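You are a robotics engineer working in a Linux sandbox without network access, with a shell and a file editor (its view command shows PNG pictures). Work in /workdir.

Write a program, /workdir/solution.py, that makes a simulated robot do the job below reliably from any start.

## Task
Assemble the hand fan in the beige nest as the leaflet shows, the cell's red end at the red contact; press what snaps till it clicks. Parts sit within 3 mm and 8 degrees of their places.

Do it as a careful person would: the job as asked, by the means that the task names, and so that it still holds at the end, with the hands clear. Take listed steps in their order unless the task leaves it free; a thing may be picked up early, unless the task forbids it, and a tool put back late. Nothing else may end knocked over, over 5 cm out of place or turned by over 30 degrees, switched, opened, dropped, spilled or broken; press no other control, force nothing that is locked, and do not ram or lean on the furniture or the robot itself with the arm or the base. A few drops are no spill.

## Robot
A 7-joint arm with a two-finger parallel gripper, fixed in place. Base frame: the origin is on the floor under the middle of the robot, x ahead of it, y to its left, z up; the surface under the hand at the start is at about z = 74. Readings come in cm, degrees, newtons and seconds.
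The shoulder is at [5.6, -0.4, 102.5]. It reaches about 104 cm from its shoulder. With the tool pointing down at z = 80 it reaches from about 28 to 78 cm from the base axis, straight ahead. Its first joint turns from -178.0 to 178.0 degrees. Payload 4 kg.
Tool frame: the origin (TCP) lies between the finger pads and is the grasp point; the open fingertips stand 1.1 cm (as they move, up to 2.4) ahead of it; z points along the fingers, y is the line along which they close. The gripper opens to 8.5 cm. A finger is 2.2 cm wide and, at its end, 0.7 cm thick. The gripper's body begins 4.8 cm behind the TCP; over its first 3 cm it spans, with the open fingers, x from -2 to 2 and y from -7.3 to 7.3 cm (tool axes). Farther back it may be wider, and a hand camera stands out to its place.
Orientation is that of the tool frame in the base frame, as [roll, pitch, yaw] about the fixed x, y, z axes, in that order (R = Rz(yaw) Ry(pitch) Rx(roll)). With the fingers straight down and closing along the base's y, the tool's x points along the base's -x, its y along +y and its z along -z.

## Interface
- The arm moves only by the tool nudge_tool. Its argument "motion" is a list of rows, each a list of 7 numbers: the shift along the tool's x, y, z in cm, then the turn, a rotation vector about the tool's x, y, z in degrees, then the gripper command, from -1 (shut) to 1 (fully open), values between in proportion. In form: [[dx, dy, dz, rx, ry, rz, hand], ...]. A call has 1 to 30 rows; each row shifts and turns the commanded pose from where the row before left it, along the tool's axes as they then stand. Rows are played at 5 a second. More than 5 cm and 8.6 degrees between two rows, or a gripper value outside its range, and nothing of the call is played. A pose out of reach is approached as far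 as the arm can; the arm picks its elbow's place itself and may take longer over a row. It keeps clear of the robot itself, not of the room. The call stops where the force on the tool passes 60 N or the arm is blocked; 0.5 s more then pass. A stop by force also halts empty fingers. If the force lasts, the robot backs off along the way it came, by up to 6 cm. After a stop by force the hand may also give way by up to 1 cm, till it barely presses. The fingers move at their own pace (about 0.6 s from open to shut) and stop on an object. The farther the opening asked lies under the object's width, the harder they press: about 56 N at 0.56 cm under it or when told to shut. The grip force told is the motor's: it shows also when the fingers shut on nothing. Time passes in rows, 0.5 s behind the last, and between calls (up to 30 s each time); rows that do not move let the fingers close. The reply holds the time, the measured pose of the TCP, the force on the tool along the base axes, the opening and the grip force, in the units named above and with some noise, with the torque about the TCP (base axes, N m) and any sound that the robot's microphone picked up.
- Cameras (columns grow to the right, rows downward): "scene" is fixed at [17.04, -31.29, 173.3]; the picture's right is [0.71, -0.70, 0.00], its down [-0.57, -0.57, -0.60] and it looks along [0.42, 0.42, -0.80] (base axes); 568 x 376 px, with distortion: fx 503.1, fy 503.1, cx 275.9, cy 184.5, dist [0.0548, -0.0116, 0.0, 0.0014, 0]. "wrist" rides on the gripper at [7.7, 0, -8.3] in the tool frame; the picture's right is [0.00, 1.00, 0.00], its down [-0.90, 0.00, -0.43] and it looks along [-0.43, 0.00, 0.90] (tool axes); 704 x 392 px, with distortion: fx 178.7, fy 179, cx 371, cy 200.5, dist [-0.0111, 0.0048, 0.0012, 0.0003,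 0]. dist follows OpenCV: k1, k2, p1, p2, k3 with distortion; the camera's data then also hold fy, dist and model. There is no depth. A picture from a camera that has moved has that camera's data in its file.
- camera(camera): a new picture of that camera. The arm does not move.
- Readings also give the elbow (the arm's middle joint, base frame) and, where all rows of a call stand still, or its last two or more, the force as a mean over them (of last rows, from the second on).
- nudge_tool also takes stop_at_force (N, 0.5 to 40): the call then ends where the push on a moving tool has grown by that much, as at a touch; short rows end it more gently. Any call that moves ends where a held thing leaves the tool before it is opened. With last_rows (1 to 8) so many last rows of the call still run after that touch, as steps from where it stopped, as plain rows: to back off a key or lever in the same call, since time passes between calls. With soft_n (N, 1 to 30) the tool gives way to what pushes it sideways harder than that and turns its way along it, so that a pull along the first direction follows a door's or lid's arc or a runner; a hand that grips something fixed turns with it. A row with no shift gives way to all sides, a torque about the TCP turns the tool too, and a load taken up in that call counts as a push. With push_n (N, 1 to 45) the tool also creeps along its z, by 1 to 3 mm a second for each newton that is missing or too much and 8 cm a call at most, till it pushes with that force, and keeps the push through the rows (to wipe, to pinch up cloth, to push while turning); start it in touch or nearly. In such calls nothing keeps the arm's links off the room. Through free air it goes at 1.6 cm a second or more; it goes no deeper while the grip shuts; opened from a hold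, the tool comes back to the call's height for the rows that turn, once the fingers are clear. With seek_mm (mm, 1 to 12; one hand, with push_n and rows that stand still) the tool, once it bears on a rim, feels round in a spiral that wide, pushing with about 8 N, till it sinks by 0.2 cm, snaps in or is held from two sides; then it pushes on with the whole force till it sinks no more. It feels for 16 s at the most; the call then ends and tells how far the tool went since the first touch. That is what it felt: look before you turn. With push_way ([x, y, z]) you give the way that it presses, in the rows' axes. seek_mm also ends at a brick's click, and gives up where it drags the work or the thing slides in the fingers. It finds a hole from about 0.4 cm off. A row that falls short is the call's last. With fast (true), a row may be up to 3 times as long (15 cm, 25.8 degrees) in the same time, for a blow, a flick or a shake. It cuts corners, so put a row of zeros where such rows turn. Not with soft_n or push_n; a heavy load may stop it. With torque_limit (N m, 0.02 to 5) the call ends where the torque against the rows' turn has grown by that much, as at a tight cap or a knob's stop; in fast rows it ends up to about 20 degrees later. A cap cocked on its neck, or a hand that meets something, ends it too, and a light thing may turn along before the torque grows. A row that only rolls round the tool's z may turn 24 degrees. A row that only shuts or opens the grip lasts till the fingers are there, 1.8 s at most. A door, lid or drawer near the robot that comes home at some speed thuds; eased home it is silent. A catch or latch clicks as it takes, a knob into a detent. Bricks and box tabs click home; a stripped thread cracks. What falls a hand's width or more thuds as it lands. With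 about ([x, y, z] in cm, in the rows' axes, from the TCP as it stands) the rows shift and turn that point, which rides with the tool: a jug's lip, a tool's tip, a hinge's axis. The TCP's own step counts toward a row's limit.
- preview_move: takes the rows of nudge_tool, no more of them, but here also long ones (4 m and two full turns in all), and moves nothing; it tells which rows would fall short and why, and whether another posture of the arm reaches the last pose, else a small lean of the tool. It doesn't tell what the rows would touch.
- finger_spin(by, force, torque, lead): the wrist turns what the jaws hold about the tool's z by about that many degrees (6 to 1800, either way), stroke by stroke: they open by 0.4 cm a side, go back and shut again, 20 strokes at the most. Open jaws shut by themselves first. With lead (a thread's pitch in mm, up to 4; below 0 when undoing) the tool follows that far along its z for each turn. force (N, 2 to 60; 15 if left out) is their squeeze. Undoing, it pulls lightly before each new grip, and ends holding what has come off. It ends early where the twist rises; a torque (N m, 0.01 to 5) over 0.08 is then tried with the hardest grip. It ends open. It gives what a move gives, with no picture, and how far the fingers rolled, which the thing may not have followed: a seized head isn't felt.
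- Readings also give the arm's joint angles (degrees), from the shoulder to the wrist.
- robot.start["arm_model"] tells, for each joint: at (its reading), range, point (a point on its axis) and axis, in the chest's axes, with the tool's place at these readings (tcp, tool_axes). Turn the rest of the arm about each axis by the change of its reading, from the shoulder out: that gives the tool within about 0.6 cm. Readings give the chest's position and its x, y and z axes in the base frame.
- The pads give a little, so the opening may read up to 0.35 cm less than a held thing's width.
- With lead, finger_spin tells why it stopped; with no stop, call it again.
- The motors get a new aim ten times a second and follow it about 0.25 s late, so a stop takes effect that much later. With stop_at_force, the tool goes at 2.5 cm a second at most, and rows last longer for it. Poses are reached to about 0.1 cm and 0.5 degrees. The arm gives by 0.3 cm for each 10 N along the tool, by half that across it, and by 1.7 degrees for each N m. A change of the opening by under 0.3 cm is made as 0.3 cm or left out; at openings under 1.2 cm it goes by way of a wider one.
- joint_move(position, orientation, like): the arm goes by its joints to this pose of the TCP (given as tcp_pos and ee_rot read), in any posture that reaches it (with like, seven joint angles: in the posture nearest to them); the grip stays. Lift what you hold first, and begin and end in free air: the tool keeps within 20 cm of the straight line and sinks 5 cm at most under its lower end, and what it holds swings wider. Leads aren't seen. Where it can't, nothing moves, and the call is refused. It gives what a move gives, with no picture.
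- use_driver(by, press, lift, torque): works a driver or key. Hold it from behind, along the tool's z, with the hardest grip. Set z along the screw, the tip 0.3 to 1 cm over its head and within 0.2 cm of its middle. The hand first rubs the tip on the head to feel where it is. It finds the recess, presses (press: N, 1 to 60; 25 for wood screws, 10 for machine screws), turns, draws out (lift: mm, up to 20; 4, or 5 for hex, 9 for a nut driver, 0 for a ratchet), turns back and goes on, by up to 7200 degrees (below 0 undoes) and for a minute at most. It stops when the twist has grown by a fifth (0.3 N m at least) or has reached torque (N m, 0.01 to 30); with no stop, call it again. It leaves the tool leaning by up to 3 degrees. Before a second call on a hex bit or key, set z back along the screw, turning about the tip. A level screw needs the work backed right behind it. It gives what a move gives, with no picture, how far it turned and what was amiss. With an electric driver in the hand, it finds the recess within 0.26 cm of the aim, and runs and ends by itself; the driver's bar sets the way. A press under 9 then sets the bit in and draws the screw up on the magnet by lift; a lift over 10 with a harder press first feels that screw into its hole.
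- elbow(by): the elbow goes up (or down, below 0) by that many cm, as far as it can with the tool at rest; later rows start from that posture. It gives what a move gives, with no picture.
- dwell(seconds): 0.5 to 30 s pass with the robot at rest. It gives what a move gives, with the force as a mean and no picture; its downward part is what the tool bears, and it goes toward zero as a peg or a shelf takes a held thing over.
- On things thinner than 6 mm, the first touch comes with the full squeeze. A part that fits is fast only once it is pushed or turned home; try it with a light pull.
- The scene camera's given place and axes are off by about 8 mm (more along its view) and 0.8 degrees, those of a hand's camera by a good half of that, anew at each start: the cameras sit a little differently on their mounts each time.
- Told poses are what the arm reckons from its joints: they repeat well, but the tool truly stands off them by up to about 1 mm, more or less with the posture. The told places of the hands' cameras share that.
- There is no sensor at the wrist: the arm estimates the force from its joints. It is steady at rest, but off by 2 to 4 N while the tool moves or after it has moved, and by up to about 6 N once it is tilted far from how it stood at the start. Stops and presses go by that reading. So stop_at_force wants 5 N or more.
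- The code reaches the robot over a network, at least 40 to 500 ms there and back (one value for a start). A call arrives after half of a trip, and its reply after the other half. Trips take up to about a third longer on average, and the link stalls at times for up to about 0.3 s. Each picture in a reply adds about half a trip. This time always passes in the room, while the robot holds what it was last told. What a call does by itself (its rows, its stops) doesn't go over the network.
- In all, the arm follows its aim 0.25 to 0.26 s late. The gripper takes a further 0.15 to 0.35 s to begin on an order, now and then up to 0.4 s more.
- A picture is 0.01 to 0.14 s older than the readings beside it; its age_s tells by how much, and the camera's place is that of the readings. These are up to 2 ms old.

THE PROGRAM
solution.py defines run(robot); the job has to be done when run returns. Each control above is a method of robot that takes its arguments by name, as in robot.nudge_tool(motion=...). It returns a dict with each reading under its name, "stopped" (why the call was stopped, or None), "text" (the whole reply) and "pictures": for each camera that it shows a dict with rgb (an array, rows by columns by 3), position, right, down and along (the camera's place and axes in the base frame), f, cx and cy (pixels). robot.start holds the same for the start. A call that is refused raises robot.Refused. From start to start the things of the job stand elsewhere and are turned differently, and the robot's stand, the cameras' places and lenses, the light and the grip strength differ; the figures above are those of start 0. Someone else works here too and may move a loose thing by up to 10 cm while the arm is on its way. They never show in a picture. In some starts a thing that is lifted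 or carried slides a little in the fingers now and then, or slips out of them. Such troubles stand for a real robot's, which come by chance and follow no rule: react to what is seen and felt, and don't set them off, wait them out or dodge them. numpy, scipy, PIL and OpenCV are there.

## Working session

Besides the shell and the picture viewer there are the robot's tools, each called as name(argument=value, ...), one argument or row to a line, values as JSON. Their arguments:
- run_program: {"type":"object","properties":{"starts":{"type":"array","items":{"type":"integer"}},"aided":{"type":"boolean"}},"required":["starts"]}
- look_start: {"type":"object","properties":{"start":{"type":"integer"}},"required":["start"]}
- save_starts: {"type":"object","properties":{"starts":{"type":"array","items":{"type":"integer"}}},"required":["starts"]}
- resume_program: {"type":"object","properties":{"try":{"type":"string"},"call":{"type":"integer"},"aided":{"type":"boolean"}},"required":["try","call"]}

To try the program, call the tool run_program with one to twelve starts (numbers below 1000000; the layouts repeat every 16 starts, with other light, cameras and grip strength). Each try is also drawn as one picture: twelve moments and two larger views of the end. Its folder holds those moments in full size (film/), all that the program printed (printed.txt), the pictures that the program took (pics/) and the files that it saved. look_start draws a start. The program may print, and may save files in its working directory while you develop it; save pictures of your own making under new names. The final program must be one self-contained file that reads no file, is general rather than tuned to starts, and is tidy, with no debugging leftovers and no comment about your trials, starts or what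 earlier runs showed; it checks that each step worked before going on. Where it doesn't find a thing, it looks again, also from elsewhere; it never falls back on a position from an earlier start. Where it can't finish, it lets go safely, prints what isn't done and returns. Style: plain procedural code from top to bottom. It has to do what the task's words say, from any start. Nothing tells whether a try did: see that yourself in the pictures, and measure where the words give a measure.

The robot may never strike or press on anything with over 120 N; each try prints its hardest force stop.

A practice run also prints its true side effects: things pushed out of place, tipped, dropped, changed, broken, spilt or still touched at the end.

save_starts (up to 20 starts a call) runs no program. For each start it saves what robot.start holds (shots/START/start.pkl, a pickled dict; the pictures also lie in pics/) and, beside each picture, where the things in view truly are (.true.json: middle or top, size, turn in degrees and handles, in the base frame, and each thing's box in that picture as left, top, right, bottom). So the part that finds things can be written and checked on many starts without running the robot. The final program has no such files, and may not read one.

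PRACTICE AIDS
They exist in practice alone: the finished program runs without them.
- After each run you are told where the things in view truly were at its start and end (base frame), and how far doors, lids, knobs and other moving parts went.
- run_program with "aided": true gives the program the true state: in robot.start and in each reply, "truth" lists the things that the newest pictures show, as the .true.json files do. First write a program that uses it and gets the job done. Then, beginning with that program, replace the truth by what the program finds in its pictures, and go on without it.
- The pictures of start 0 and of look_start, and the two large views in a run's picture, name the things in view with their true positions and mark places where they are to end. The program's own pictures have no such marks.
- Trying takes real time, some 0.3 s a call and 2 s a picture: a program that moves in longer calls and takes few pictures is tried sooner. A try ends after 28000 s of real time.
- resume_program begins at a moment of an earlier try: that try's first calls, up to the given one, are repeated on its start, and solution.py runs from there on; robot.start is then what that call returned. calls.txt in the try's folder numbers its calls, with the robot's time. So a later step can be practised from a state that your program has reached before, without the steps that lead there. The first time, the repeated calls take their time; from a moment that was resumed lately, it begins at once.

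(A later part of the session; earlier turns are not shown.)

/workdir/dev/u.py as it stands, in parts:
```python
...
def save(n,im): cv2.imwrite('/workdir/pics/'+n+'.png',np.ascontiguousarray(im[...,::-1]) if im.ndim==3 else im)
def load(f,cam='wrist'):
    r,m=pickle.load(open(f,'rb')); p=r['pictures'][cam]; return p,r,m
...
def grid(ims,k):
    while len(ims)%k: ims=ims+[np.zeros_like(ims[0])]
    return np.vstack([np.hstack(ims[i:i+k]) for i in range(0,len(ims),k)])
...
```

```bash
cd /workdir && cat src/ee_fallen.py src/f_plan.py src/g_work.py
```

```text
# ---------------------------------------------------------------- finding a part that has fallen

def size_of(shape):
    return norm(np.ptp(shape["edges"][:, :3], axis=0))


def surroundings():
    """The nest and what has been fitted, as one model."""
    return joined([(NEST["shape"], now["nest"])] + [(PARTS[name]["shape"], now["housing"] @ place) for name, place in now["fitted"].items()])


def attitudes(part):
    """The ways that a fallen part may be turned: a small one can lie on any side, a large one only leans."""
    size = size_of(part["shape"])
    step = np.clip(110 / size, 8, 30) if size > 5 else 30
    tilts = [np.zeros(3)] + [count * step * axis for count in range(-5, 7) for axis in np.eye(3)[:2] if count and (size < 5 or abs(count) < 4)]
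    return [flat(0, 0, 0, yaw) @ pose(turn=tilt) for tilt in tilts for yaw in np.arange(0, part["period"] or 90, 0.7 * step)]


def guesses_in_space(part, pictures, point, span):
    """Poses near a point at which the pictures agree on the part's colours; the likeliest first."""
    shape, size = part["shape"], size_of(part["shape"])
    step = 0.2 if size < 5 else 0.35
    low, reach = np.r_[point[:2] - span - size, TABLE], np.r_[2 * (span + size), 2 * (span + size), 7.5]
    counts = (reach / step).astype(int)
    grid = low + step * np.moveaxis(np.indices(counts), 0, 3)
    own = np.unique(shape["spots"][:, 6].astype(int))
    values, seen = zip(*(agreement(picture, grid, own[:, None, None, None]) for picture in pictures))
    volume = np.zeros((len(COLOURS), *counts), np.float32)
    volume[own] = (np.sum(np.array(values) * np.array(seen)[:, None], axis=0) / np.maximum(np.sum(seen, axis=0), min(2, len(pictures)))) ** 2
    volume[0] = 1 - volume.max(axis=0)
    taken = [thing["bulk"] for thing in now["things"].values()] + now["screens"] + surroundings()["solids"]
    anchors = {}
    for colour in own:
        cells = np.argwhere(volume[colour] > 0.3)
        cells = cells[norm(low[:2] + step * cells[:, :2] - point[:2]) < span + size / 2]
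        for planes in taken:
            cells = cells[distance(planes, low + step * cells) > 0.1]
        anchors[colour] = cells[np.argsort(-volume[colour][tuple(cells.T)])[:6000]]
    found = []
    for attitude in attitudes(part):
        places, normals, colours = spots_of(shape, attitude)
        places[colours == 0, 2] = apply(attitude, shape["edges"][:, :3])[:, 2].mean()
        places, colours = places[normals[:, 2] > 0.45], colours[normals[:, 2] > 0.45]
        if colours[0] and len(anchors[colours[0]]):
            cells = np.clip(anchors[colours[0]][:, None] + np.round((places - places[0]) / step).astype(int), 0, counts - 1)
            scores = likeness(volume[colours, cells[..., 0], cells[..., 1], cells[..., 2]], True, colours)
            for _ in range(2):
                best = cells[scores.argmax(), 0]
                found.append((scores.max(), pose(low + step * best - places[0]) @ attitude))
                scores[norm(cells[:, 0] - best) * step < 1.5] = 0
    return [place for _, place in sorted(found, key=lambda guess: -guess[0])]


def rating(shape, place, pictures, solids):
    """How well a pose agrees with the edges and colours in all pictures, and how many edges speak for it."""
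    hits, values, colours = [], [], []
    spots = joined([(shape, place)])["spots"]
    for picture in pictures:
        eye = picture["pose"][:3, 3]
        offsets, strengths = find_edges(picture, *visible_edges(shape, place, picture, [(solids, UPRIGHT)])[1:], 1.2)
        hits.extend((np.abs(offsets) < 0.8) & (strengths > 6))
        shown = spots[(np.sum(spots[:, 3:6] * unit(eye - spots[:, :3]), axis=1) > 0.3) & (spots[:, 5] > 0.3)]
        value, seen = agreement(picture, shown[:, :3], shown[:, 6].astype(int))
        values.extend(value[seen])
        colours.extend(shown[seen, 6])
    if len(hits) < 20 or not values:
        return 0, 0
    own = [0.1 + 0.9 * np.mean(np.array(values)[np.array(colours) == colour]) for colour in set(colours)]
    points = apply(place, shape["edges"][:, :3])
    sunk = max(TABLE - points[:, 2].min(), -distance(bulk(NEST_PLATE, now["nest"]), points).min())
    buried = min(distance(planes, points.mean(axis=0)) for planes in solids) < -0.3
    quality = np.mean(hits) * np.prod(own) ** (0.5 / len(own)) * np.clip(1.6 - 3 * sunk, 0, 1) * (not buried)
    return quality, quality * sum(hits) ** 0.3


def varied(places, centre, quota):
    """The poses in their order, but only so many for any one spot."""
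    kept, middles = [], np.zeros((0, 3))
    for place in places:
        if np.sum(norm(middles - apply(place, centre)) < 2.5) < quota:
            kept.append(place)
            middles = np.vstack([middles, apply(place, centre)])
    return kept


def search(name, pictures, point, span):
    """The likeliest poses of a part that may lie anyhow near a point."""
    shape, solids = PARTS[name]["shape"], surroundings()["solids"]
    centre = shape["edges"][:, :3].mean(axis=0)
    places = guesses_in_space(PARTS[name], pictures, point, span)
    for quota, count, reaches, others in ((70, 180, (5, 3), []), (10, 24, (4, 3, 2, 1.5, 1.2), [(solids, UPRIGHT)])):
        places = [fit(shape, place, pictures, (0.5, 0.5, 0.5, 15, 15, 15), reaches, others, pose(apply(place, centre)))[0]
                  for place in varied(places, centre, quota)[:count]]
        places.sort(key=lambda place: -rating(shape, place, pictures, solids)[1])
    return varied(places, centre, 1)


def settled(name, place, pictures):
    """How sure a found pose is, the pose, and the way the part rests if it lies plainly on the table."""
    shape, rest, solids = PARTS[name]["shape"], PARTS[name]["rests"][-1][0], surroundings()["solids"]
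    level = flat(0, 0, TABLE, heading(place[:3, 0 if standing(rest) else 2])) @ rest
    level = pose((middle_of(name, place) - middle_of(name, level)) * (1, 1, 0)) @ level
    level = fit(shape, level, pictures, (0.3, 0.3, 0, 0, 0, 5), (3, 2, 1.5, 1.2), [(solids, UPRIGHT)])[0]
    (quality, score), (level_quality, level_score) = (rating(shape, one, pictures, solids) for one in (place, level))
    if name == "cell":
        place = max((place @ pose(0.9 * UP, (roll, 0, 0)) @ pose(-0.9 * UP) for roll in range(-90, 91, 2)), key=lambda one: one[2, 2])
    tilt = abs(np.diff(np.degrees(np.arccos(np.clip((level[2, 2], place[2, 2]), -1, 1))))[0])
    if (tilt < 20 and level_score > 0.9 * score) or (tilt < 4 and norm(middle_of(name, place) - middle_of(name, level)) < 0.2):
        return max(quality, level_quality), level, rest
    return quality, place, None


# ---------------------------------------------------------------- planning

def box_points(low, high, spacing):
    axes = [np.linspace(a, b, int(np.ceil((b - a) / spacing)) + 1) for a, b in zip(low, high)]
    return np.stack(np.meshgrid(*axes), axis=-1).reshape(-1, 3)


def hand_points(opening):
    """Points all over the fingertips, and over the rest of the hand with its camera and wrist."""
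    half, tip = opening / 2, tip_length(opening)
    pad = box_points((-1.1, half, tip - 1.6), (1.1, half + 0.7, tip), 0.4)
    finger = np.vstack([box_points((-1.1, half, tip - 3.7), (1.1, half + 1.3, tip - 1.9), 0.8),
                        box_points((-1.4, half, -7.5), (1.4, half + 3.1, tip - 3.9), 1.2),
                        box_points((-2, 0, -9.5), (2, max(6, half + 3.1), -5.5), 1.5)])
    wrist = [(*point, z) for z in range(-8, -36, -3) for point in ring(4 if z > -12 else 5, 12)]
    camera = box_points((4, -3, -11), (9.7, 3, -7.6), 1.5)
    return np.vstack([pad, pad * (1, -1, 1)]), np.vstack([finger, finger * (1, -1, 1), wrist, camera])


def obstacles(but=None, closely=False):
    """The bodies to keep clear of; what has been fitted counts as a whole, or closely, wall by wall."""
    built = surroundings()["solids"] if closely else now["built"]
    return now["fixtures"] + built + [thing["bulk"] for name, thing in now["things"].items() if name != but]


def clearance(tool, opening, bodies):
    """The room between the hand and the things around it; the fingertips need less of it than the rest."""
    tips, rest = (apply(tool, points) for points in hand_points(opening))
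    room = rest[:, 2].min() - TABLE - 0.4
    for planes in bodies:
        if distance(planes, tool[:3, 3]) < 30:
            room = min(room, distance(planes, tips).min(), distance(planes, rest).min() - 0.4)
    return room


def reachable(tool):
    """Whether the arm takes this pose with room to spare in its joints."""
    wrist = tool[:3, 3] - 31 * tool[:3, 2] - SHOULDER
    if not 30 < norm(wrist) < 71.3 or norm(wrist[:2]) < 20:
        return False
    sag = np.arccos((31.43 ** 2 + norm(wrist) ** 2 - 42.08 ** 2) / (2 * 31.43 * norm(wrist)))
    slope = np.arcsin(wrist[2] / norm(wrist)) - sag
    forearm = np.cos(slope) * direction(heading(wrist)) + np.sin(slope) * UP
    twist = wrap(yaw_and_lean(tool)[0] - bearing(tool[:3, 3]))
    return forearm @ tool[:3, 2] > np.cos(np.radians(108)) and abs(twist) < 150


def raised(tool, height):
    return pose(height * UP) @ tool


def top_of_all(start, end, breadth):
    """The height of the tallest thing near the way between two points, the leaflet apart."""
    points = np.linspace(start, end, 30)
    return max([TABLE + 2.3] + [planes[-1, 3] for planes in obstacles()[1:] if distance(planes[:-1], points).min() < breadth])


def lowest(tool):
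    """The height of the lowest point of the hand and of what it holds."""
    points = list(hand_points(now["width"]))
    if now["held"]:
        points.append(apply(now["held"]["pose"], PARTS[now["held"]["name"]]["shape"]["edges"][:, :3]))
    return apply(tool, np.vstack(points))[:, 2].min()


def travel(target):
    """Go to a pose: up, across above everything on the way and round the leaflet, and down."""
    start = now["tool"]
    ends = [start, target]
    if norm(start[:2, 3] - target[:2, 3]) > 12:
        limit = now["leaflet"][0, 3] - 12 if "leaflet" in now else 100
        ends[1:1] = [pose((limit - end[0, 3], 0, 0)) @ end for end in ends if end[0, 3] > limit]
    held = now["held"]
    breadth = 4 + (norm(apply(held["pose"], PARTS[held["name"]]["shape"]["edges"][:, :3])).max() if held else 3)
    level = max(top_of_all(a[:3, 3], b[:3, 3], breadth) for a, b in zip(ends, ends[1:])) + 1.2
    way = [raised(end, max(0, level - lowest(end))) for end in ends]
    arrived = move(*way, target)
    if arrived and lowest(target) > TABLE + 2.5:
        raise_elbow()
    return arrived


def grasp_pose(frame, grip, yaw, pitch=0.0, roll=0.0, slide=0.0):
    """The tool's pose for a grip. Pitched, it takes the part with the lower corner of its pads."""
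    _, x, width, height = grip
    ahead = direction(yaw)
    tool = hand((0, 0, 0), yaw, (pitch * ahead + roll * np.cross(UP, ahead))[:2])
    tip = tip_length(width)
    corners = apply(tool, [(a, b * (width / 2 + 0.7), tip) for a in (-1.1, 1.1) for b in (-1, 1)])
    corner = np.clip(abs(pitch) / 40, 0, 1)
    touch = apply(tool, (-0.8 * corner * np.sign(pitch), 0, tip - 0.3))
    point = apply(frame, (x, 0, 0)) + slide * ahead - touch
    point[2] = frame[2, 3] + max(0.2, height - 0.2 * corner - 0.5 * width * np.sin(np.radians(abs(roll)))) - corners[:, 2].min()
    return pose(point) @ tool


def grips_of(name, rest):
    """The grips for a part as it lies, and whether it is round where they take it."""
    if standing(rest):
        return PARTS[name]["grips"], PARTS[name]["period"] in (0, 72)
    return [(0, 0, 2 * rest[2, 3], 0.2)], False


def plan_grasp(name, thing):
    """The best free way to take a part. It is "final" if the part can be fitted from that grip."""
    frame = thing["place"] @ inverse(thing["rest"])
    grips, is_round = grips_of(name, thing["rest"])
    ahead, choices = bearing(frame[:3, 3]), []
    for number, grip in enumerate(grips):
        for yaw in (ahead + np.arange(-135, 136, 15) if is_round else heading(frame[:3, 0]) + grip[0] + np.array([0, 180])):
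            for pitch in (0, 8, -8, 15, -15, 22, -22, 30, 37, 44, 51, 57):
                for roll in (0, 6, -6, 12, -12):
                    for slide in (0, 0.5, -0.5, 0.9, -0.9, 1.3, -1.3):
                        final = not (number or pitch or roll) and abs(slide) < 0.6 and standing(thing["rest"])
                        cost = 30 * (not final) + abs(pitch) + 4 * abs(roll) + 40 * abs(slide) + 0.1 * abs(wrap(yaw - ahead))
                        choices.append((cost, final, grip, yaw, pitch, roll, slide))
    bodies, best = obstacles(but=name), None
    for cost, final, grip, yaw, pitch, roll, slide in sorted(choices, key=lambda choice: choice[0]):
        if best and cost > best["cost"]:
            break
        tool = grasp_pose(frame, grip, yaw, pitch, roll, slide)
        if abs(slide) < 0.9 + 0.3 * np.ptp(apply(inverse(tool) @ thing["place"], PARTS[name]["shape"]["edges"][:, :3])[:, 0]) and reachable(tool) and reachable(raised(tool, 7)):
            for gap in (1.2, 0.6):
                room = clearance(tool, grip[2] + gap, bodies)
                total = cost + 10 * (gap < 1) + 300 * max(0, 0.3 - room)
                if not best or total < best["cost"]:
                    best = {"cost": total, "tool": tool, "width": grip[2], "opening": grip[2] + gap, "final": final, "room": room}
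                if room > 0.3:
                    break
    return best


def pinches(points, floors):
    """The ways that the pads can close along y on a part's outline, both given in the tool's axes.

    floors are up directions in which the fingertips have to stay above the part's lowest point.
    Gives the cost, the place of the TCP and the width for each.
    """
    x, y, z = points.T
    for side in x.mean() + np.arange(-4, 4.1, 0.4):
        near, inner = np.abs(x - side) < 1.35, np.abs(x - side) < 0.85
        deepest = min((up @ (side + edge, 0, 0) - (points @ up).min() - 0.15 - 1.5 * abs(up[1])) / -up[2] for up in floors for edge in (-1.1, 1.1))
        for front in deepest - np.arange(0, 1.7, 0.2):
            between = y[near & (z < front + 0.25)]
            if not len(between) or not 0.6 < np.ptp(between) < 6.5 or abs(between.min() + between.max()) > 0.15:
                continue
            width = np.ptp(between)
            faces = [points[inner & (z < front - 0.1) & (sign * y > width / 2 - 0.1)] for sign in (-1, 1)]
            if all(len(face) > 2 for face in faces):
                depth = min(front - face[:, 2].min() for face in faces)
                spread = min(norm(np.ptp(face, axis=0)) for face in faces)
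                cost = width + 4 * abs(side - x.mean()) + 60 * max(0, 0.45 - depth) + 15 * max(0, 0.9 - depth) + 30 * max(0, 1.2 - spread)
                yield cost, (side, 0, front - tip_length(width)), width


def plan_rescue(name, place):
    """The best way to take a part that lies askew, and how to set it down: in its plain way, or as near to that as one move goes."""
    part, choices = PARTS[name], []
    wanted = 0 if standing(part["rests"][-1][0]) else 90
    downs = [hand((0, 0, 0), 0, (lean, 0)) for lean in sorted(range(-38, 61, 2), key=abs)]
    for spin in range(0, 360, 15 if part["period"] < 180 else 90):
        for angle in range(0, 360, 10):
            grip = flat(0, 0, 0, spin) @ pose(turn=(0, angle, 0))
            axes = (place @ grip)[:3, :3]
            if abs(axes[2, 1]) > 0.6 or axes[2, 2] > -0.46 or axes[2, 0] < -0.65:
                continue
            misses = [abs(np.degrees(np.arccos(np.clip(down[2, :3] @ grip[2, :3], -1, 1))) - wanted) for down in downs]
            down, left = downs[np.argmin(np.round(misses))], min(misses)
            points = apply(inverse(grip), outline_of(part["shape"], -100 * grip[:3, 2])[:, :3])
            rest = down @ inverse(grip)
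            rest = pose(-apply(down, points).min(axis=0) * UP - apply(down, points).mean(axis=0) * (1, 1, 0)) @ rest
            cost = 1.5 * left + 20 * (left > 5) + 15 * (2 + axes[2, 2] + down[2, 2]) + 30 * abs(axes[2, 1])
            choices += [(cost + more, place @ grip @ pose(point), width, rest, left) for more, point, width in pinches(points, (axes[2], down[2, :3]))]
    bodies, best = obstacles(but=name, closely=True), None
    for cost, tool, width, rest, left in sorted(choices, key=lambda choice: choice[0]):
        if best and cost > best["cost"]:
            break
        cost += sum(40 / (1 + (norm(turn_of(inverse(old) @ tool)) / 20) ** 2 + norm(old[:3, 3] - tool[:3, 3]) ** 2) for old in now["missed"])
        if (not best or cost < best["cost"]) and reachable(tool) and reachable(raised(tool, 6)):
            for gap in (1.2, 0.7):
                room = clearance(tool, width + gap, bodies)
                total = cost + 10 * (gap < 1) + 100 * max(0, 0.3 - room)
                if room > 0.03 and (not best or total < best["cost"]):
                    best = {"cost": total, "tool": tool, "width": width, "opening": width + gap, "rest": rest, "left": left, "room": room}
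    return best


# ---------------------------------------------------------------- looking round

STATIONS = [(38, 38, 20), (38, 60, 25), (30, 72, 35), (0, 60, 25), (-38, 64, 28), (-38, 38, 20), (0, 36, 15)]
MORE_STATIONS = [(-60, 50, 20), (-20, 50, 20), (-25, 70, 35), (18, 48, 20), (48, 72, 35), (60, 50, 20)]
NEST_VIEWS = [(0, 30, 17), (0, -5, 17), (80, 10, 24), (140, 0, 20), (-80, 10, 24), (-140, 0, 20)]


def camera_over(point, yaw, lean, distance, aside=0.2, across=0.0):
    """The tool's pose from which the camera sees a point at that distance, a little above the picture's middle."""
    tool = hand((0, 0, 0), yaw, lean * direction(yaw)[:2])
    camera = tool @ now["mount"]
    return pose(point - apply(camera, distance * unit(np.array([across, -aside, 1])))) @ tool


def station_pose(angle, radius, lean):
    """The tool's pose high above the table, at a bearing and a distance from the shoulder."""
    point = SHOULDER + radius * direction(angle)
    return hand((*point[:2], TABLE + 19), angle, lean * direction(angle)[:2])


def pictures_from(views):
    pictures = []
    for view in views:
        move(view)
        raise_elbow()
        pictures.append(snap())
    return pictures


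def best_sighting(thing, pictures, middle, span):
    found = [seen for picture in pictures for seen in sightings(thing, picture, middle, span)]
    return max(found, key=lambda seen: seen["quality"], default={"quality": 0})


def find_nest(pictures):
    """Find the nest and calibrate the camera on it; gives the pictures taken for that, or None."""
    seen = best_sighting(NEST, pictures, (55, 5), 30)
    if seen["quality"] < 0.05:
        return None
    now["nest"] = seen["place"]
    for _ in range(2):
        views = pictures_from(camera_over(now["nest"][:3, 3] + PLATE * UP, *view) for view in NEST_VIEWS)
        if calibrate(views):
            note(now["reply"])
            return views
    return None


def survey():
    """Find the leaflet, the nest and the parts; tells whether the work can begin."""
    pictures, views = [], None
    for stations in (STATIONS[::1 if now["tool"][1, 3] > 0 else -1], MORE_STATIONS):
        pictures += pictures_from(station_pose(*station) for station in stations)
        leaflet = best_sighting(LEAFLET, pictures, (80, 5), 30)
        log("leaflet", leaflet["quality"])
        if leaflet["quality"] > 0.03:
            now["leaflet"] = leaflet["place"]
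            now["screens"] = joined([(LEAFLET["shape"], now["leaflet"])])["solids"]
            views = find_nest(pictures)
        if views:
            break
    else:
        return False
    for picture in pictures + views:
        place_picture(picture)
    shares = [fit(NEST["shape"], now["nest"] @ flat(0, 0, 0, turn), views, (0.01, 0.01, 0, 0, 0, 0), (1.2,))[1] for turn in (0, 180)]
    now["nest"] = now["nest"] @ flat(0, 0, 0, 180 * np.argmax(shares))
    now["housing"] = now["nest"] @ HOUSING_IN_NEST
    now["leaflet"] = fit(LEAFLET["shape"], now["leaflet"], pictures + views, (1, 1, 0, 0, 0, 2), (6, 4, 3, 2))[0]
    now["screens"] = joined([(LEAFLET["shape"], now["leaflet"])])["solids"]
    blocks = [model(block(rectangle(length + 0.4, width + 0.4, x, y), 0, PLATE + 1.3)) for x, y, length, width in NEST_BLOCKS]
    now["fixtures"] = now["screens"] + [bulk(body, now["nest"]) for body in [NEST_PLATE] + blocks]
    for picture in pictures + views[:2]:
        update(picture)
    log("survey", True, shares, now["nest"][:3, 3], heading(now["nest"][:3, 0]), {k: round(v["quality"], 2) for k, v in now["things"].items()})
    return True
```

```bash
cd /workdir && cat src/h_handle.py src/i_fit.py; cat dev/hooks.py dev/drop.py
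```

```text
# ---------------------------------------------------------------- taking and laying down

def slack_for(name, rest, shift, turn):
    return shift, shift, 0, 0, 0, turn if PARTS[name]["period"] or rest is None or not standing(rest) else 0


def remember(name, place, rest, exact=False):
    """Put a part on the map; it has no rest if it lies askew."""
    now["things"][name] = {"place": place, "rest": rest, "quality": 0.6, "fresh": False, "exact": exact,
                           "bulk": bulk(PARTS[name]["shape"], place), "middle": middle_of(name, place)}


def forget(name):
    if name in now["things"]:
        now["last seen"][name] = now["things"].pop(name)["middle"]


def free(tool, opening, name=None):
    return reachable(tool) and reachable(raised(tool, 6)) and clearance(tool, opening, obstacles(but=name)) > 0.5


def retreat(height=3.0):
    for _ in range(3):
        if move(raised(now["tool"], height)):
            return


def views_round(point, far):
    """Pictures of a place from three sides."""
    now["opening"], pictures = 8.5, []
    for least, aside, across in ((10, 0.15, 0.45), (35, 0.25, 0), (10, 0.15, -0.45)):
        views = [camera_over(point, bearing(point), lean, far + more, aside, across) for more in (0, 5) for lean in range(least, 61, 5)]
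        for view in views:
            if reachable(view) and clearance(view, 8.5, obstacles()) > 1:
                travel(view)
                pictures.append(snap())
                break
    return pictures


def look_near(name, point):
    """Look for a part, however it may lie, round a point; gives the surest finding."""
    findings, wide = [(0, None, None)], views_round(point, 23)
    for rough in search(name, wide, point, 15)[:3] if wide else []:
        close = views_round(middle_of(name, rough), 17 + size_of(PARTS[name]["shape"]) / 8)
        findings += [settled(name, place, close) for place in search(name, close, middle_of(name, rough), 3)[:1]] if close else []
        log("look near", name, findings[-1][0], findings[-1][2] is None, describe(name, findings[-1][1]))
        if findings[-1][0] > 0.55:
            break
    return max(findings, key=lambda finding: finding[0])


def look_for(name):
    """Look for a part where it was last, then all over the table; tells whether it was found."""
    quality, place, rest = look_near(name, np.r_[now["last seen"][name][:2], TABLE + 1]) if name in now["last seen"] else (0, None, None)
    if quality < 0.45:
        now["opening"] = 8.5
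        for station in STATIONS + MORE_STATIONS:
            travel(station_pose(*station))
            update(snap())
            log("look for", name, now["things"].get(name, {}).get("quality"))
            seen = now["things"].get(name)
            if seen and seen["quality"] > 0.4:
                if quality > 0.2 and norm(seen["middle"] - middle_of(name, place)) < 3:
                    break
                return True
    if quality > 0.2:
        remember(name, place, rest, exact=True)
    return name in now["things"]


def hover_pose(name, thing, grasp):
    """Above a grasp, and drawn back so that the camera looks straight down on a small part."""
    hover = raised(grasp["tool"], 6)
    offset = (thing["middle"] - (hover @ now["mount"])[:3, 3]) * (1, 1, 0)
    small = np.ptp(PARTS[name]["shape"]["edges"][:, 0]) < 7
    for share in ((1, 0.6, 0.3) if small else (0.3,)):
        tool = pose(share * offset) @ hover
        if reachable(tool) and clearance(tool, grasp["opening"], obstacles()) > 1:
            return tool
    return hover


def locate(name):
    """Hover over a part; if a fresh picture shows it where it was thought to be, gives the planned grasp."""
    thing = now["things"][name]
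    grasp = plan_grasp(name, thing)
    if thing.pop("exact", False):
        return grasp
    if grasp:
        now["opening"] = grasp["opening"]
        travel(hover_pose(name, thing, grasp))
        update(snap(), 20)
    seen = now["things"].get(name)
    log("seen", name, seen and (seen["fresh"], round(seen["quality"], 2), seen["middle"], seen["middle"] - thing["middle"]), truth(name, 0))
    if not (grasp and seen and seen["fresh"]):
        now["things"][name] = thing
        forget(name)
    elif norm(seen["middle"] - thing["middle"]) < 1.5:
        return plan_grasp(name, seen)
    return None


def take(name, grasp):
    """Close the fingers on a part and measure how it sits in them; tells whether they have it."""
    shape, thing = PARTS[name]["shape"], now["things"][name]
    now["opening"], now["clicked"] = grasp["opening"], False
    travel(grasp["tool"] @ pose((0, 0, -3)))
    play(route([grasp["tool"]], 1), stop_at_force=8)
    miss = norm(now["tool"][:3, 3] - grasp["tool"][:3, 3])
    log("take", grasp.get("final"), grasp.get("room"), *yaw_and_lean(grasp["tool"]), "miss", miss)
    if miss < 0.3:
        set_opening(max(0, grasp["width"] - 0.55))
        picture = snap()
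        place, share = fit(shape, thing["place"], [picture], slack_for(name, thing["rest"], 0.15, 3))
        log("gripped", now["width"], now["reply"]["grip_force"], share, ((inverse(picture["tool"]) @ place)[:3, 3] - (inverse(picture["tool"]) @ thing["place"])[:3, 3])[:2], (inverse(picture["tool"]) @ place)[:3, 3], turn_of(inverse(thing["place"]) @ place).round(1))
        askew = thing["rest"] is None
        if abs(now["width"] - grasp["width"]) < 0.25 + 0.1 * askew and (askew or share > 0.25):
            now["held"] = {"name": name, "pose": inverse(picture["tool"]) @ (thing["place"] if askew else place),
                           "width": now["width"], "rest": grasp.get("rest", thing["rest"])}
            del now["things"][name]
            return True
        set_opening(grasp["opening"])
    now["missed"].append(grasp["tool"])
    retreat()
    return False


def end_view(place, length, end):
    """The tool's pose from which the camera looks at one end of a lying rod."""
    yaw = heading(end * place[:3, 2])
    tool = hand((0, 0, 0), yaw, -20 * direction(yaw)[:2])
    return pose(apply(place, (0, 0, length / 2)) + 2.6 * UP - 1.0 * direction(yaw) - apply(tool, (0, 0, 1.4))) @ tool


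def righting_grasp(place, length, end=1):
    """The tool's pose that takes a lying part by its top, leaning so far that it can stand the part up."""
    yaw = heading(-end * place[:3, 2])
    tool = hand((0, 0, 0), yaw, 60 * direction(yaw)[:2])
    corner = apply(place, (0, 0, length / 2 + end * (length / 2 - 0.25)))
    corner[2] = TABLE + 0.15
    return pose(corner - apply(tool, (-1.1, 0, tip_length(1.3)))) @ tool


def can_right(name, place):
    length, width = PARTS[name]["shape"]["edges"][:, 2].max(), PARTS[name]["grips"][0][2]
    return all(free(righting_grasp(place, length, end), width + 1.2, name) and free(end_view(place, length, end), 4, name)
               for end in (1, -1))


def workable(name, place, rest):
    """Whether the next step is possible with a part that lies so."""
    if min(abs(rest[2, 2] - plain[2, 2]) for plain, _ in PARTS[name]["rests"]) > 0.1:
        rescue = plan_rescue(name, place)
        return bool(rescue) and rescue["left"] < 5
    if not standing(rest):
        return can_right(name, place)
    grip = PARTS[name]["grips"][0]
    yaws = [bearing(place[:3, 3])] if PARTS[name]["period"] in (0, 72) else heading(place[:3, 0]) + np.array([0, 180])
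    return any(free(grasp_pose(place, grip, yaw), grip[2] + 3, name) for yaw in yaws)


def clear_of_all(name, place, room):
    points = apply(place, PARTS[name]["shape"]["edges"][::3, :3])
    return min(distance(planes[:-1], points).min() for planes in obstacles()) > room


def free_spot(name, rest):
    """The nearest place on the table where the held part can be laid so and then worked with."""
    held, here = now["held"]["pose"], now["tool"][:3, 3]
    middle = middle_of(name, rest) * (1, 1, 0)
    spots = [np.r_[(SHOULDER + radius * direction(angle))[:2], TABLE] for radius in range(38, 64, 3) for angle in range(-56, 57, 4)]
    spots = [spot for spot in spots if 36 < spot[0] and abs(spot[1]) < 46]
    bodies = obstacles()
    for spot in sorted(spots, key=lambda spot: norm(spot - here)):
        if min(distance(planes[:-1], spot) for planes in bodies) < 4:
            continue
        ahead = bearing(spot) - yaw_and_lean(rest @ inverse(held))[0]
        for turn in (0, 30, -30, 60, -60, 90, -90, 120, -120):
            place = flat(*spot, ahead + turn) @ pose(-middle) @ rest
            if clear_of_all(name, place, 2.5) and free(place @ inverse(held), now["width"] + 1.2) and workable(name, place, rest):
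                return place


def let_go(gap):
    now["held"] = None
    set_opening(now["width"] + gap)
    retreat()


def lay(name, rest):
    """Put the held part down on a free spot, lying that way."""
    for _ in range(3):
        place = free_spot(name, rest)
        tool = place @ inverse(now["held"]["pose"])
        log("lay at", place[:3, 3], *yaw_and_lean(tool))
        travel(raised(tool, 3.5))
        if now["held"]:
            update(snap(), 12)
        if not now["held"] or clear_of_all(name, place, 1.5):
            break
    if now["held"]:
        play(route([raised(tool, 1), raised(tool, -1)], 0.4), stop_at_force=5)
        log("laid", (now["tool"][:3, 3] - tool[:3, 3]).round(2))
    if now["held"]:
        let_go(1.2)
        remember(name, place, rest)


def bore_darkness(name, picture, place, end):
    """How much darker than all around it the darkest pit in a rod's end is."""
    face = place @ pose((0, 0, PARTS[name]["shape"]["edges"][:, 2].max() * (end > 0)))
    steps = np.linspace(-0.3, 0.3, 13)
    points = np.array(mesh(steps, steps))[:, None] + np.vstack([(0, 0), ring(0.33, 12)])
    light = sample(picture["image"][..., 0], project(picture, apply(face, points @ np.eye(3)[:2])), cv2.INTER_CUBIC) + 5
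    return np.max(1 - light[:, 0] / np.percentile(light[:, 1:], 15, axis=1))


def stand_up(name):
    """Find the open end of a lying rod, take the rod by the other one and stand it on the table."""
    thing, shape = now["things"][name], PARTS[name]["shape"]
    length, width = shape["edges"][:, 2].max(), PARTS[name]["grips"][0][2]
    now["opening"], views = 4, {}
    for end in (1, -1):
        travel(end_view(thing["place"], length, end))
        views[end] = snap()
    place, share = fit(shape, thing["place"], list(views.values()), (0.2, 0.2, 0, 0, 0, 5))
    darkness = {end: bore_darkness(name, views[end], place, end) for end in views}
    log("bore", share, darkness, place[:3, 3] - thing["place"][:3, 3], heading(place[:3, 2]))
    if darkness[1] > darkness[-1]:
        place = place @ pose((0, 0, length), (180, 0, 0))
    thing["place"] = place
    if share > 0.4 and take(name, {"tool": righting_grasp(place, length), "width": width, "opening": width + 1.2}):
        lay(name, UPRIGHT)


def fetch(name):
    """One step towards holding a part upright, in the grip that it is fitted with; tells whether it is held so."""
    thing = now["things"][name]
    if thing["rest"] is None:
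        grasp = plan_rescue(name, thing["place"])
        log("rescue", grasp and {k: round(float(grasp[k]), 2) for k in ("cost", "width", "opening", "left", "room")})
        if grasp and take(name, grasp):
            lay(name, grasp["rest"])
        forget(name)
        return False
    grasp = locate(name)
    if not grasp:
        return False
    thing = now["things"][name]
    if not standing(thing["rest"]) and can_right(name, thing["place"]):
        stand_up(name)
    elif take(name, grasp):
        if grasp["final"]:
            return True
        lay(name, thing["rest"])
    return False


# ---------------------------------------------------------------- fitting

def assembly():
    return joined([(PARTS[name]["shape"], place) for name, place in now["fitted"].items()])


def seat_pose(name):
    """The tool's pose in which the held part is in its seat, with the camera towards the ring where there is a choice."""
    part, held = PARTS[name], now["held"]["pose"]
    seat = now["housing"] @ part["seat"]
    off = heading((seat @ inverse(held))[:3, 0]) - heading(seat[:3, 0]) - 180
    turn = min(range(0, 360, part["period"] if part["period"] >= 180 else 1), key=lambda turn: abs(wrap(off + turn)))
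    return seat @ flat(0, 0, 0, turn) @ inverse(held)


def measure(name):
    """From one picture: where the housing is, and how the held part sits; tells whether it has kept its place in the fingers."""
    picture, shape, held = snap(), PARTS[name]["shape"], now["held"]
    expected = picture["tool"] @ held["pose"]
    place, share = fit(shape, expected, [picture], slack_for(name, UPRIGHT, 0.15, 2), others=[(assembly()["solids"], now["housing"])])
    line = ["  held", share, (inverse(picture["tool"]) @ place)[:2, 3] - held["pose"][:2, 3], turn_of(place @ inverse(expected))[2]]
    if now["fitted"]:
        old = now["housing"]
        now["housing"], base = fit(assembly(), old, [picture], (0.05, 0.05, 0, 0, 0, 0.3), (2, 1.5, 1.2), [(shape["solids"], place)])
        line += ["base", base, (inverse(old) @ now["housing"])[:2, 3], turn_of(inverse(old) @ now["housing"])[2]]
    error = inverse(now["housing"] @ PARTS[name]["seat"]) @ place
    log(*line, "err", error[:3, 3].round(2), truth(name, 1))
    return share > 0.3 and norm(place[:3, 3] - expected[:3, 3]) < 0.15


def push(force):
    """Bear down with a force. The arm gives outwards under load, so the push leans a little towards its base."""
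    way = unit(-UP - 0.25 * direction(bearing(now["tool"][:3, 3]))) @ now["tool"][:3, :3]
    return play([], rest=6, push_n=force, push_way=list(map(float, way)))


def insert(name):
    """Lower the held part into its seat and let go; if it does not go in, lay it down again."""
    part = PARTS[name]
    x, y, _ = apply(inverse(now["housing"] @ part["seat"]), (now["tool"] @ now["held"]["pose"])[:3, 3])
    if now["fitted"] and abs(x) > 1.5 * abs(y):
        travel(pose(np.sign(y) * 9 * now["housing"][:3, 1]) @ raised(seat_pose(name), part["drop"] + 0.6))
    for _ in range(3 if now["held"] else 0):
        travel(raised(seat_pose(name), part["drop"] + 0.6))
        if not now["held"] or not measure(name):
            break
        seat = seat_pose(name)
        move(raised(seat, part["drop"] + 0.2))
        if now["held"]:
            play(route([raised(seat, part["hold off"] or -0.4)], 0.25), stop_at_force=6)
            state("touch")
        limit = seat[2, 3] + part["hold off"] + 0.12 * part["snaps"] + 0.15
        if now["held"] and now["tool"][2, 3] > limit:
            push(10)
            state("!! nudged")
        if not now["held"]:
            break
        if now["tool"][2, 3] < limit:
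            turn = heading((inverse(now["housing"]) @ now["tool"] @ now["held"]["pose"])[:3, 0])
            let_go(0.45)
            remember(name, now["housing"] @ part["seat"] @ flat(0, 0, 0, turn), None)
            return
        move(raised(seat, part["drop"] + 0.6))
    if now["held"]:
        lay(name, UPRIGHT)
        forget(name)


def seated(name, place):
    """Whether a part at this pose is in its seat, or just short of it."""
    off = inverse(now["housing"] @ PARTS[name]["seat"]) @ place
    straight = PARTS[name]["period"] < 180 or abs(wrap(heading(off[:3, 0]), PARTS[name]["period"])) < 8
    return straight and off[2, 2] > 0.98 and norm(off[:2, 3]) < 0.3 and abs(off[2, 3]) < 0.45


def press(name):
    """Press a part home with the fingertips, till it clicks if it snaps; tells whether it is home."""
    part = PARTS[name]
    x, height, opening = part["press"]
    home = hand(apply(now["housing"] @ part["seat"], (x, 0, height + tip_length(opening))), heading(-now["housing"][:3, 0]))
    travel(raised(home, 3))
    set_opening(opening)
    move(raised(home, 1.2))
    play(route([raised(home, -0.4)], 0.25), stop_at_force=6)
    first = now["tool"][2, 3] - home[2, 3]
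    force = 0
    if first < 0.45:
        for force in (10, 18, 26, 34, 40, 45):
            push(force)
            if now["clicked"] or not part["snaps"]:
                break
        else:
            play(route([raised(now["tool"], -0.3)], 0.1), rest=4)
    proud = now["tool"][2, 3] - home[2, 3]
    log("pressed", first, proud, force, now["reply"]["contact_force"], now["clicked"])
    retreat(3.5)
    return abs(proud) < 0.22 and (now["clicked"] or not part["snaps"])


def inspect(name, expected):
    """Look at a part in its seat; gives its place in the housing, if it is there and the housing still lies in the nest."""
    shape, now["opening"] = PARTS[name]["shape"], 5
    travel(camera_over(middle_of(name, expected), yaw_and_lean(now["tool"])[0], 0, 17, 0.1))
    picture = snap()
    place, share = fit(shape, expected, [picture], slack_for(name, UPRIGHT, 0.2, 3), others=[(assembly()["solids"], now["housing"])])
    housing = place
    if now["fitted"]:
        housing = fit(assembly(), now["housing"], [picture], (0.1, 0.1, 0, 0, 0, 0.5), (3, 2, 1.5, 1.2), [(shape["solids"], place)])[0]
    off = inverse(now["nest"] @ HOUSING_IN_NEST) @ housing
    log("SEATED", name, share, 0, ((inverse(housing) @ place)[:3, 3] - PARTS[name]["seat"][:3, 3])[:2], wrap(heading((inverse(housing) @ place)[:3, 0]), 180), "housing", off[:2, 3], heading(off[:3, 0]), truth(name, 1))
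    if share < 0.35 or norm(off[:3, 3]) > 0.3:
        return None
    now["housing"] = housing
    return inverse(housing) @ place if seated(name, place) else None


def install(name):
    """Fetch a part, fit it, press it home and check it; tells whether that is done."""
    part, presses, now["missed"] = PARTS[name], 0, []
    for _ in range(30):
        if name not in now["things"] and not look_for(name):
            return False
        place = now["things"][name]["place"]
        if presses < 2 and seated(name, place):
            presses += 1
            forget(name)
            place = now["housing"] @ part["seat"] @ flat(0, 0, 0, heading((inverse(now["housing"]) @ place)[:3, 0]))
            place = inspect(name, place) if not part["press"] or press(name) else None
            if place is not None:
                now["loose"].remove(name)
                now["fitted"][name] = place
                now["built"] += [bulk(body, now["housing"] @ place) for body in (HOUSING_BODIES if name == "housing" else [part["shape"]])]
                return True
        elif fetch(name):
            presses = 0
            insert(name)
    return False


def run(robot):
    wake(robot)
    if survey():
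        for name in PARTS:
            if not install(name):
                break
    if now["held"]:
        lay(now["held"]["name"], now["held"]["rest"])
    now["opening"] = 8.5
    retreat(10)
    print("Not fitted: " + ", ".join(now["loose"]) if now["loose"] else "The fan is assembled.")


# ---- dev hooks
import pickle as _pk, time as _time, glob as _glob
np.set_printoptions(precision=3, suppress=True, linewidth=170, legacy="1.25")
_dev = {"n": 0, "truth": {}, "calls": 0}
TN = {"housing": "fan housing", "board": "circuit board", "cell": "battery cell", "port": "charging port", "motor": "fan motor", "rotor": "small rotor", "grille": "front grille", "cap": "centre cap", "cover": "long cover", "knob": "speed knob", "key": "power key", "red contact": "red contact", "black contact": "black contact"}
_snap = snap
class _Spy:
    def __init__(s, r): s.r = r; s.start = r.start; s.Refused = r.Refused; s.keep(r.start)
    def keep(s, o):
        for t in o.get("truth") or []: _dev["truth"][t["name"]] = {**t, "call": _dev["calls"]}
        if "wrist" in (o.get("pictures") or {}): _dev["rgb"] = o["pictures"]["wrist"]["rgb"]
    def __getattr__(s, k):
        def f(**kw):
            o = getattr(s.r, k)(**kw); _dev["calls"] += 1; s.keep(o)
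            if k != "camera":
                with open("replies.txt", "a") as h: h.write(f"#{_dev['calls']} {k} { {a: (b if a != 'motion' else len(b)) for a, b in kw.items()} }\n{o['text']}\n")
                odd = [l for l in o["text"].split("\n") if l.startswith("heard")]
                if o.get("stopped") and "as much as was asked" not in o["stopped"]: odd.append(o["stopped"][:150])
                if odd: log("      !!", *odd)
            return o
        return f
def _state(): return {k: v for k, v in now.items() if k not in ("robot", "reply")}
def snap():
    p = _snap(); _dev["n"] += 1; p["n"] = _dev["n"]
    q = {k: v for k, v in p.items() if k not in ("image", "clear")}; q["rgb"] = _dev["rgb"]; q["truth"] = dict(_dev["truth"])
    q["now"] = _state(); q["call"] = _dev["calls"]
    _pk.dump(q, open(f"p{_dev['n']:03d}.pkl", "wb"))
    return p
def log(*a):
    with open("log.txt", "a") as h: print(f"[c{_dev['calls']} p{_dev['n']}]", *[round(float(x), 2) if isinstance(x, (float, np.floating)) else x for x in a], file=h)
def truth(name, rel):
    t = _dev["truth"].get(TN[name])
    if not t: return ""
    c = apply(inverse(now["housing"] @ PARTS[name]["seat"]), t["centre"])[:2].round(2) if rel else t["centre"][:2]
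    return f"TRUE {c} foot {t['foot_top_z'][0] - (rel and (now['housing'] @ PARTS[name]['seat'])[2, 3] + .03):.1f} yaw {t['yaw']} tilt {t['tilt']}" + (" (old)" if t["call"] != _dev["calls"] else "")
def state(tag):
    r = now["reply"]; h = now.get("held")
    p = (inverse(now["housing"] @ (PARTS[h["name"]]["seat"] if h else np.eye(4))) @ now["tool"] @ (h["pose"] if h else pose((0, 0, tip_length(now["width"])))))[:3, 3]
    log("   ", tag, p.round(2), "F", r["contact_force"], "w", r["gripper_width"], "stop" if r["stopped"] else "")
def checkpoint(name):
    log("=====", name); _pk.dump((_state(), _dev["calls"], _dev["n"]), open(f"ck_{name.split()[0]}.pkl", "wb"))
def restore(robot, run, name):
    st, _dev["calls"], _dev["n"] = _pk.load(open(_glob.glob(f"/workdir/runs/{run}*/ck_{name.split()[0]}.pkl")[0], "rb"))
    now.clear(); now.update(st); now["robot"] = _Spy(robot); play([])
_wake = wake
def wake(robot):
    if RESUME: now["robot"] = _Spy(robot)
    else: _wake(_Spy(robot))
RESUME = None
_install, _survey = install, survey
def install(name):
    if name not in now["loose"]: return True
    checkpoint(name); return _install(name)
def survey():
    if RESUME: restore(now["robot"].r, *RESUME); return True
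    return _survey()

def describe(name, p):
    if p is None: return ""
    t = _dev["truth"].get(TN[name]); m = middle_of(name, p)
    return f"at {apply(inverse(now['housing']), m).round(1)} tilt {np.degrees(np.arccos(np.clip(p[2, 2], -1, 1))):.0f}" + (f" TRUE d {norm(m - t['centre']):.1f} tilt {t['tilt']}" + (" (old)" if t["call"] != _dev["calls"] else "") if t else "")

_install2 = install
def install(name):
    if _install2(name): return True
    log("FAILED", name); print("FAILED", name)
    if not SKIP or name == "housing": return False
    if now["held"]: lay(name, now["held"]["rest"])
    now["things"].pop(name, None); now["loose"].remove(name); return True
SKIP = True

# ---- dev: let parts go on purpose
import random as _rnd
_play = play
_dev["armed"] = None
def play(way, rest=1, **options):
    if _dev["armed"] is not None and now["held"] and len(way) > 5 and not options and norm(way[-1][:2, 3] - now["nest"][:2, 3]) < 13 and norm(way[0][:2, 3] - way[-1][:2, 3]) > 6:
        d = norm(np.array([w[:2, 3] for w in way]) - way[-1][:2, 3]); k = int(np.argmin(np.abs(d - _dev["armed"])))
        k = max(2, k - 2); name = now["held"]["name"]; _dev["armed"] = None
        g = now["opening"] / 4.25 - 1; steps = [inverse(a) @ b for a, b in zip(way, way[1:])][:k + 4]
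        rows = [[*map(float, s[:3, 3]), *map(float, turn_of(s)), float(g + 0.4 * (i >= k))] for i, s in enumerate(steps)]
        now["held"] = None; now["opening"] += 1.7
        for i in range(0, len(rows), 30): note(now["robot"].nudge_tool(motion=rows[i:i + 30]))
        now["last seen"][name] = now["tool"][:3, 3] + 2 * now["tool"][:3, 2]
        log("DROPPED", name); return {**now["reply"], "stopped": "dropped"}
    return _play(way, rest, **options)

_install3 = install
def install(name):
    _rnd.seed(name + str(now["robot"].start["tcp_pos"]))
    _dev["armed"] = _rnd.uniform(0, 15) if _rnd.random() < 0.7 else None
    return _install3(name)
```

```bash
cd /workdir; ls shots | head -30; ls runs | tail -12; cat dev/w.py | head -60
```

```text
0
1
10
11
12
13
14
15
2
3
4
5
6
7
8
9
017_start17
017_start19
017_start20
017_start21
017_start22
018_start20
018_start23
018_start24
019_start22
019_start25
019_start26
019_start27
"""offline helpers on top of src"""
import sys,os,glob,pickle,time; sys.path.insert(0,'/workdir/dev')
from u import save,grid,NAMES
for _f in sorted(glob.glob('/workdir/src/*.py')): exec(compile(open(_f).read(),_f,'exec'))
np.set_printoptions(precision=3,suppress=True,linewidth=170)
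def lp(run,n,state=True):
    q=pickle.load(open(glob.glob(f'/workdir/runs/{run}/p{n:03d}.pkl')[0],'rb'))
    if state: now.clear(); now.update(q['now'])
    q['image']=cv2.GaussianBlur(q['rgb'].astype(np.float32),(0,0),0.6)
    return place_picture(q)
def masked(p):
    im=p['rgb'].copy(); c=cv2.findContours(p['clear'],cv2.RETR_LIST,1)[0]; cv2.drawContours(im,c,-1,(0,255,0),1); return im
def survey_set(s):
    x=pickle.load(open('/workdir/dev/cals.pkl','rb'))[s]; P=[lp(f'01?_start{s}',n) for n in range(1,13)]
    now['correction']=pose(x[:3],x[3:6]); return [place_picture(p) for p in P],flat(x[6],x[7],74,x[8]),P[-1]['truth']
def crop(p,c=(371,215),w=150,k=3):
    im=p['rgb'][max(0,c[1]-w*2//3):c[1]+w*2//3,c[0]-w:c[0]+w]; im=cv2.resize(im,None,fx=k,fy=k,interpolation=cv2.INTER_CUBIC); cv2.putText(im,f"p{p['n']} c{p['call']}",(5,20),0,.6,(255,255,0),2); return im
def sheet(run,ns,cols=4,**k): save('t',grid([crop(lp(run,n),**k) for n in ns],cols))
def show(pic,shape,place,size=400,others=(),box=None,text=''):
    pts,px,nm=visible_edges(shape,place,pic,others)
    if len(px)==0: return np.zeros((size,size,3),np.uint8)
    lo,hi=px.min(0),px.max(0); c=(lo+hi)/2; w=(hi-lo).max()*1.2+10
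    if box is not None: c=project(pic,apply(place,box[0])); w=box[1]
    k=size/w; M=np.array([[k,0,size/2-k*c[0]],[0,k,size/2-k*c[1]]])
    im=cv2.warpAffine(np.ascontiguousarray(pic['rgb']),M,(size,size),flags=cv2.INTER_CUBIC); im=(255*(im/255)**.75).astype(np.uint8)
    off,st=find_edges(pic,px,nm,1.2)
    for p,o,s in zip(px,off,st):
        q=M@[*p,1]; cv2.circle(im,(int(round(q[0]*16)),int(round(q[1]*16))),18,(0,255,0) if abs(o)<0.8 and s>6 else (255,0,0),-1,cv2.LINE_AA,4)
    cv2.putText(im,f"p{pic.get('n')} {text}",(4,16),0,.5,(255,255,0),1); return im
```

```bash
cd /workdir; cat > /tmp/a.py <<'E'
exec(open('/workdir/dev/w.py').read())
import json
ims=[]
for s in range(16):
    f=glob.glob(f'/workdir/shots/{s}/pics/*scene*.true.json') or glob.glob(f'/workdir/shots/{s}/*scene*.true.json')
    t=json.load(open(f[0]))
    if s==0: print(json.dumps(t)[:900])
    st=pickle.load(open(f'/workdir/shots/{s}/start.pkl','rb'))
    ims.append(st['pictures']['scene']['rgb'])
save('t',grid([cv2.resize(i,None,fx=.75,fy=.75) for i in ims],4))
E
python3 /tmp/a.py
```

```text
{"time_s": 0.0, "things": [{"name": "fan housing", "centre": [54.1, 38.3, 75.5], "size": [24.0, 10.0, 3.0], "yaw": 161.0, "tilt": 0, "foot_top_z": [74.0, 77.0], "box": [131, 170, 179, 201]}, {"name": "circuit board", "centre": [40.1, -7.4, 74.9], "size": [3.2, 2.9, 1.8], "yaw": 159.0, "tilt": 0, "foot_top_z": [74.0, 75.8]}, {"name": "red contact", "centre": [78.0, 2.2, 74.9], "size": [0.7, 2.4, 1.9], "yaw": -122.0, "tilt": 0, "foot_top_z": [74.0, 75.9], "box": [355, 201, 367, 210]}, {"name": "black contact", "centre": [72.0, -5.1, 74.9], "size": [0.7, 2.4, 1.9], "yaw": 113.0, "tilt": 0, "foot_top_z": [74.0, 75.9], "box": [367, 234, 374, 248]}, {"name": "battery cell", "centre": [67.1, -16.3, 74.9], "size":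 [6.5, 1.8, 1.8], "yaw": -55.0, "tilt": 0, "foot_top_z": [74.0, 75.8], "box": [382, 283, 416, 297]}, {"name": "charging port", "centre": [73.1, 15.2, 75.0], "size": [1.0, 1.6, 2.1], "ya
```

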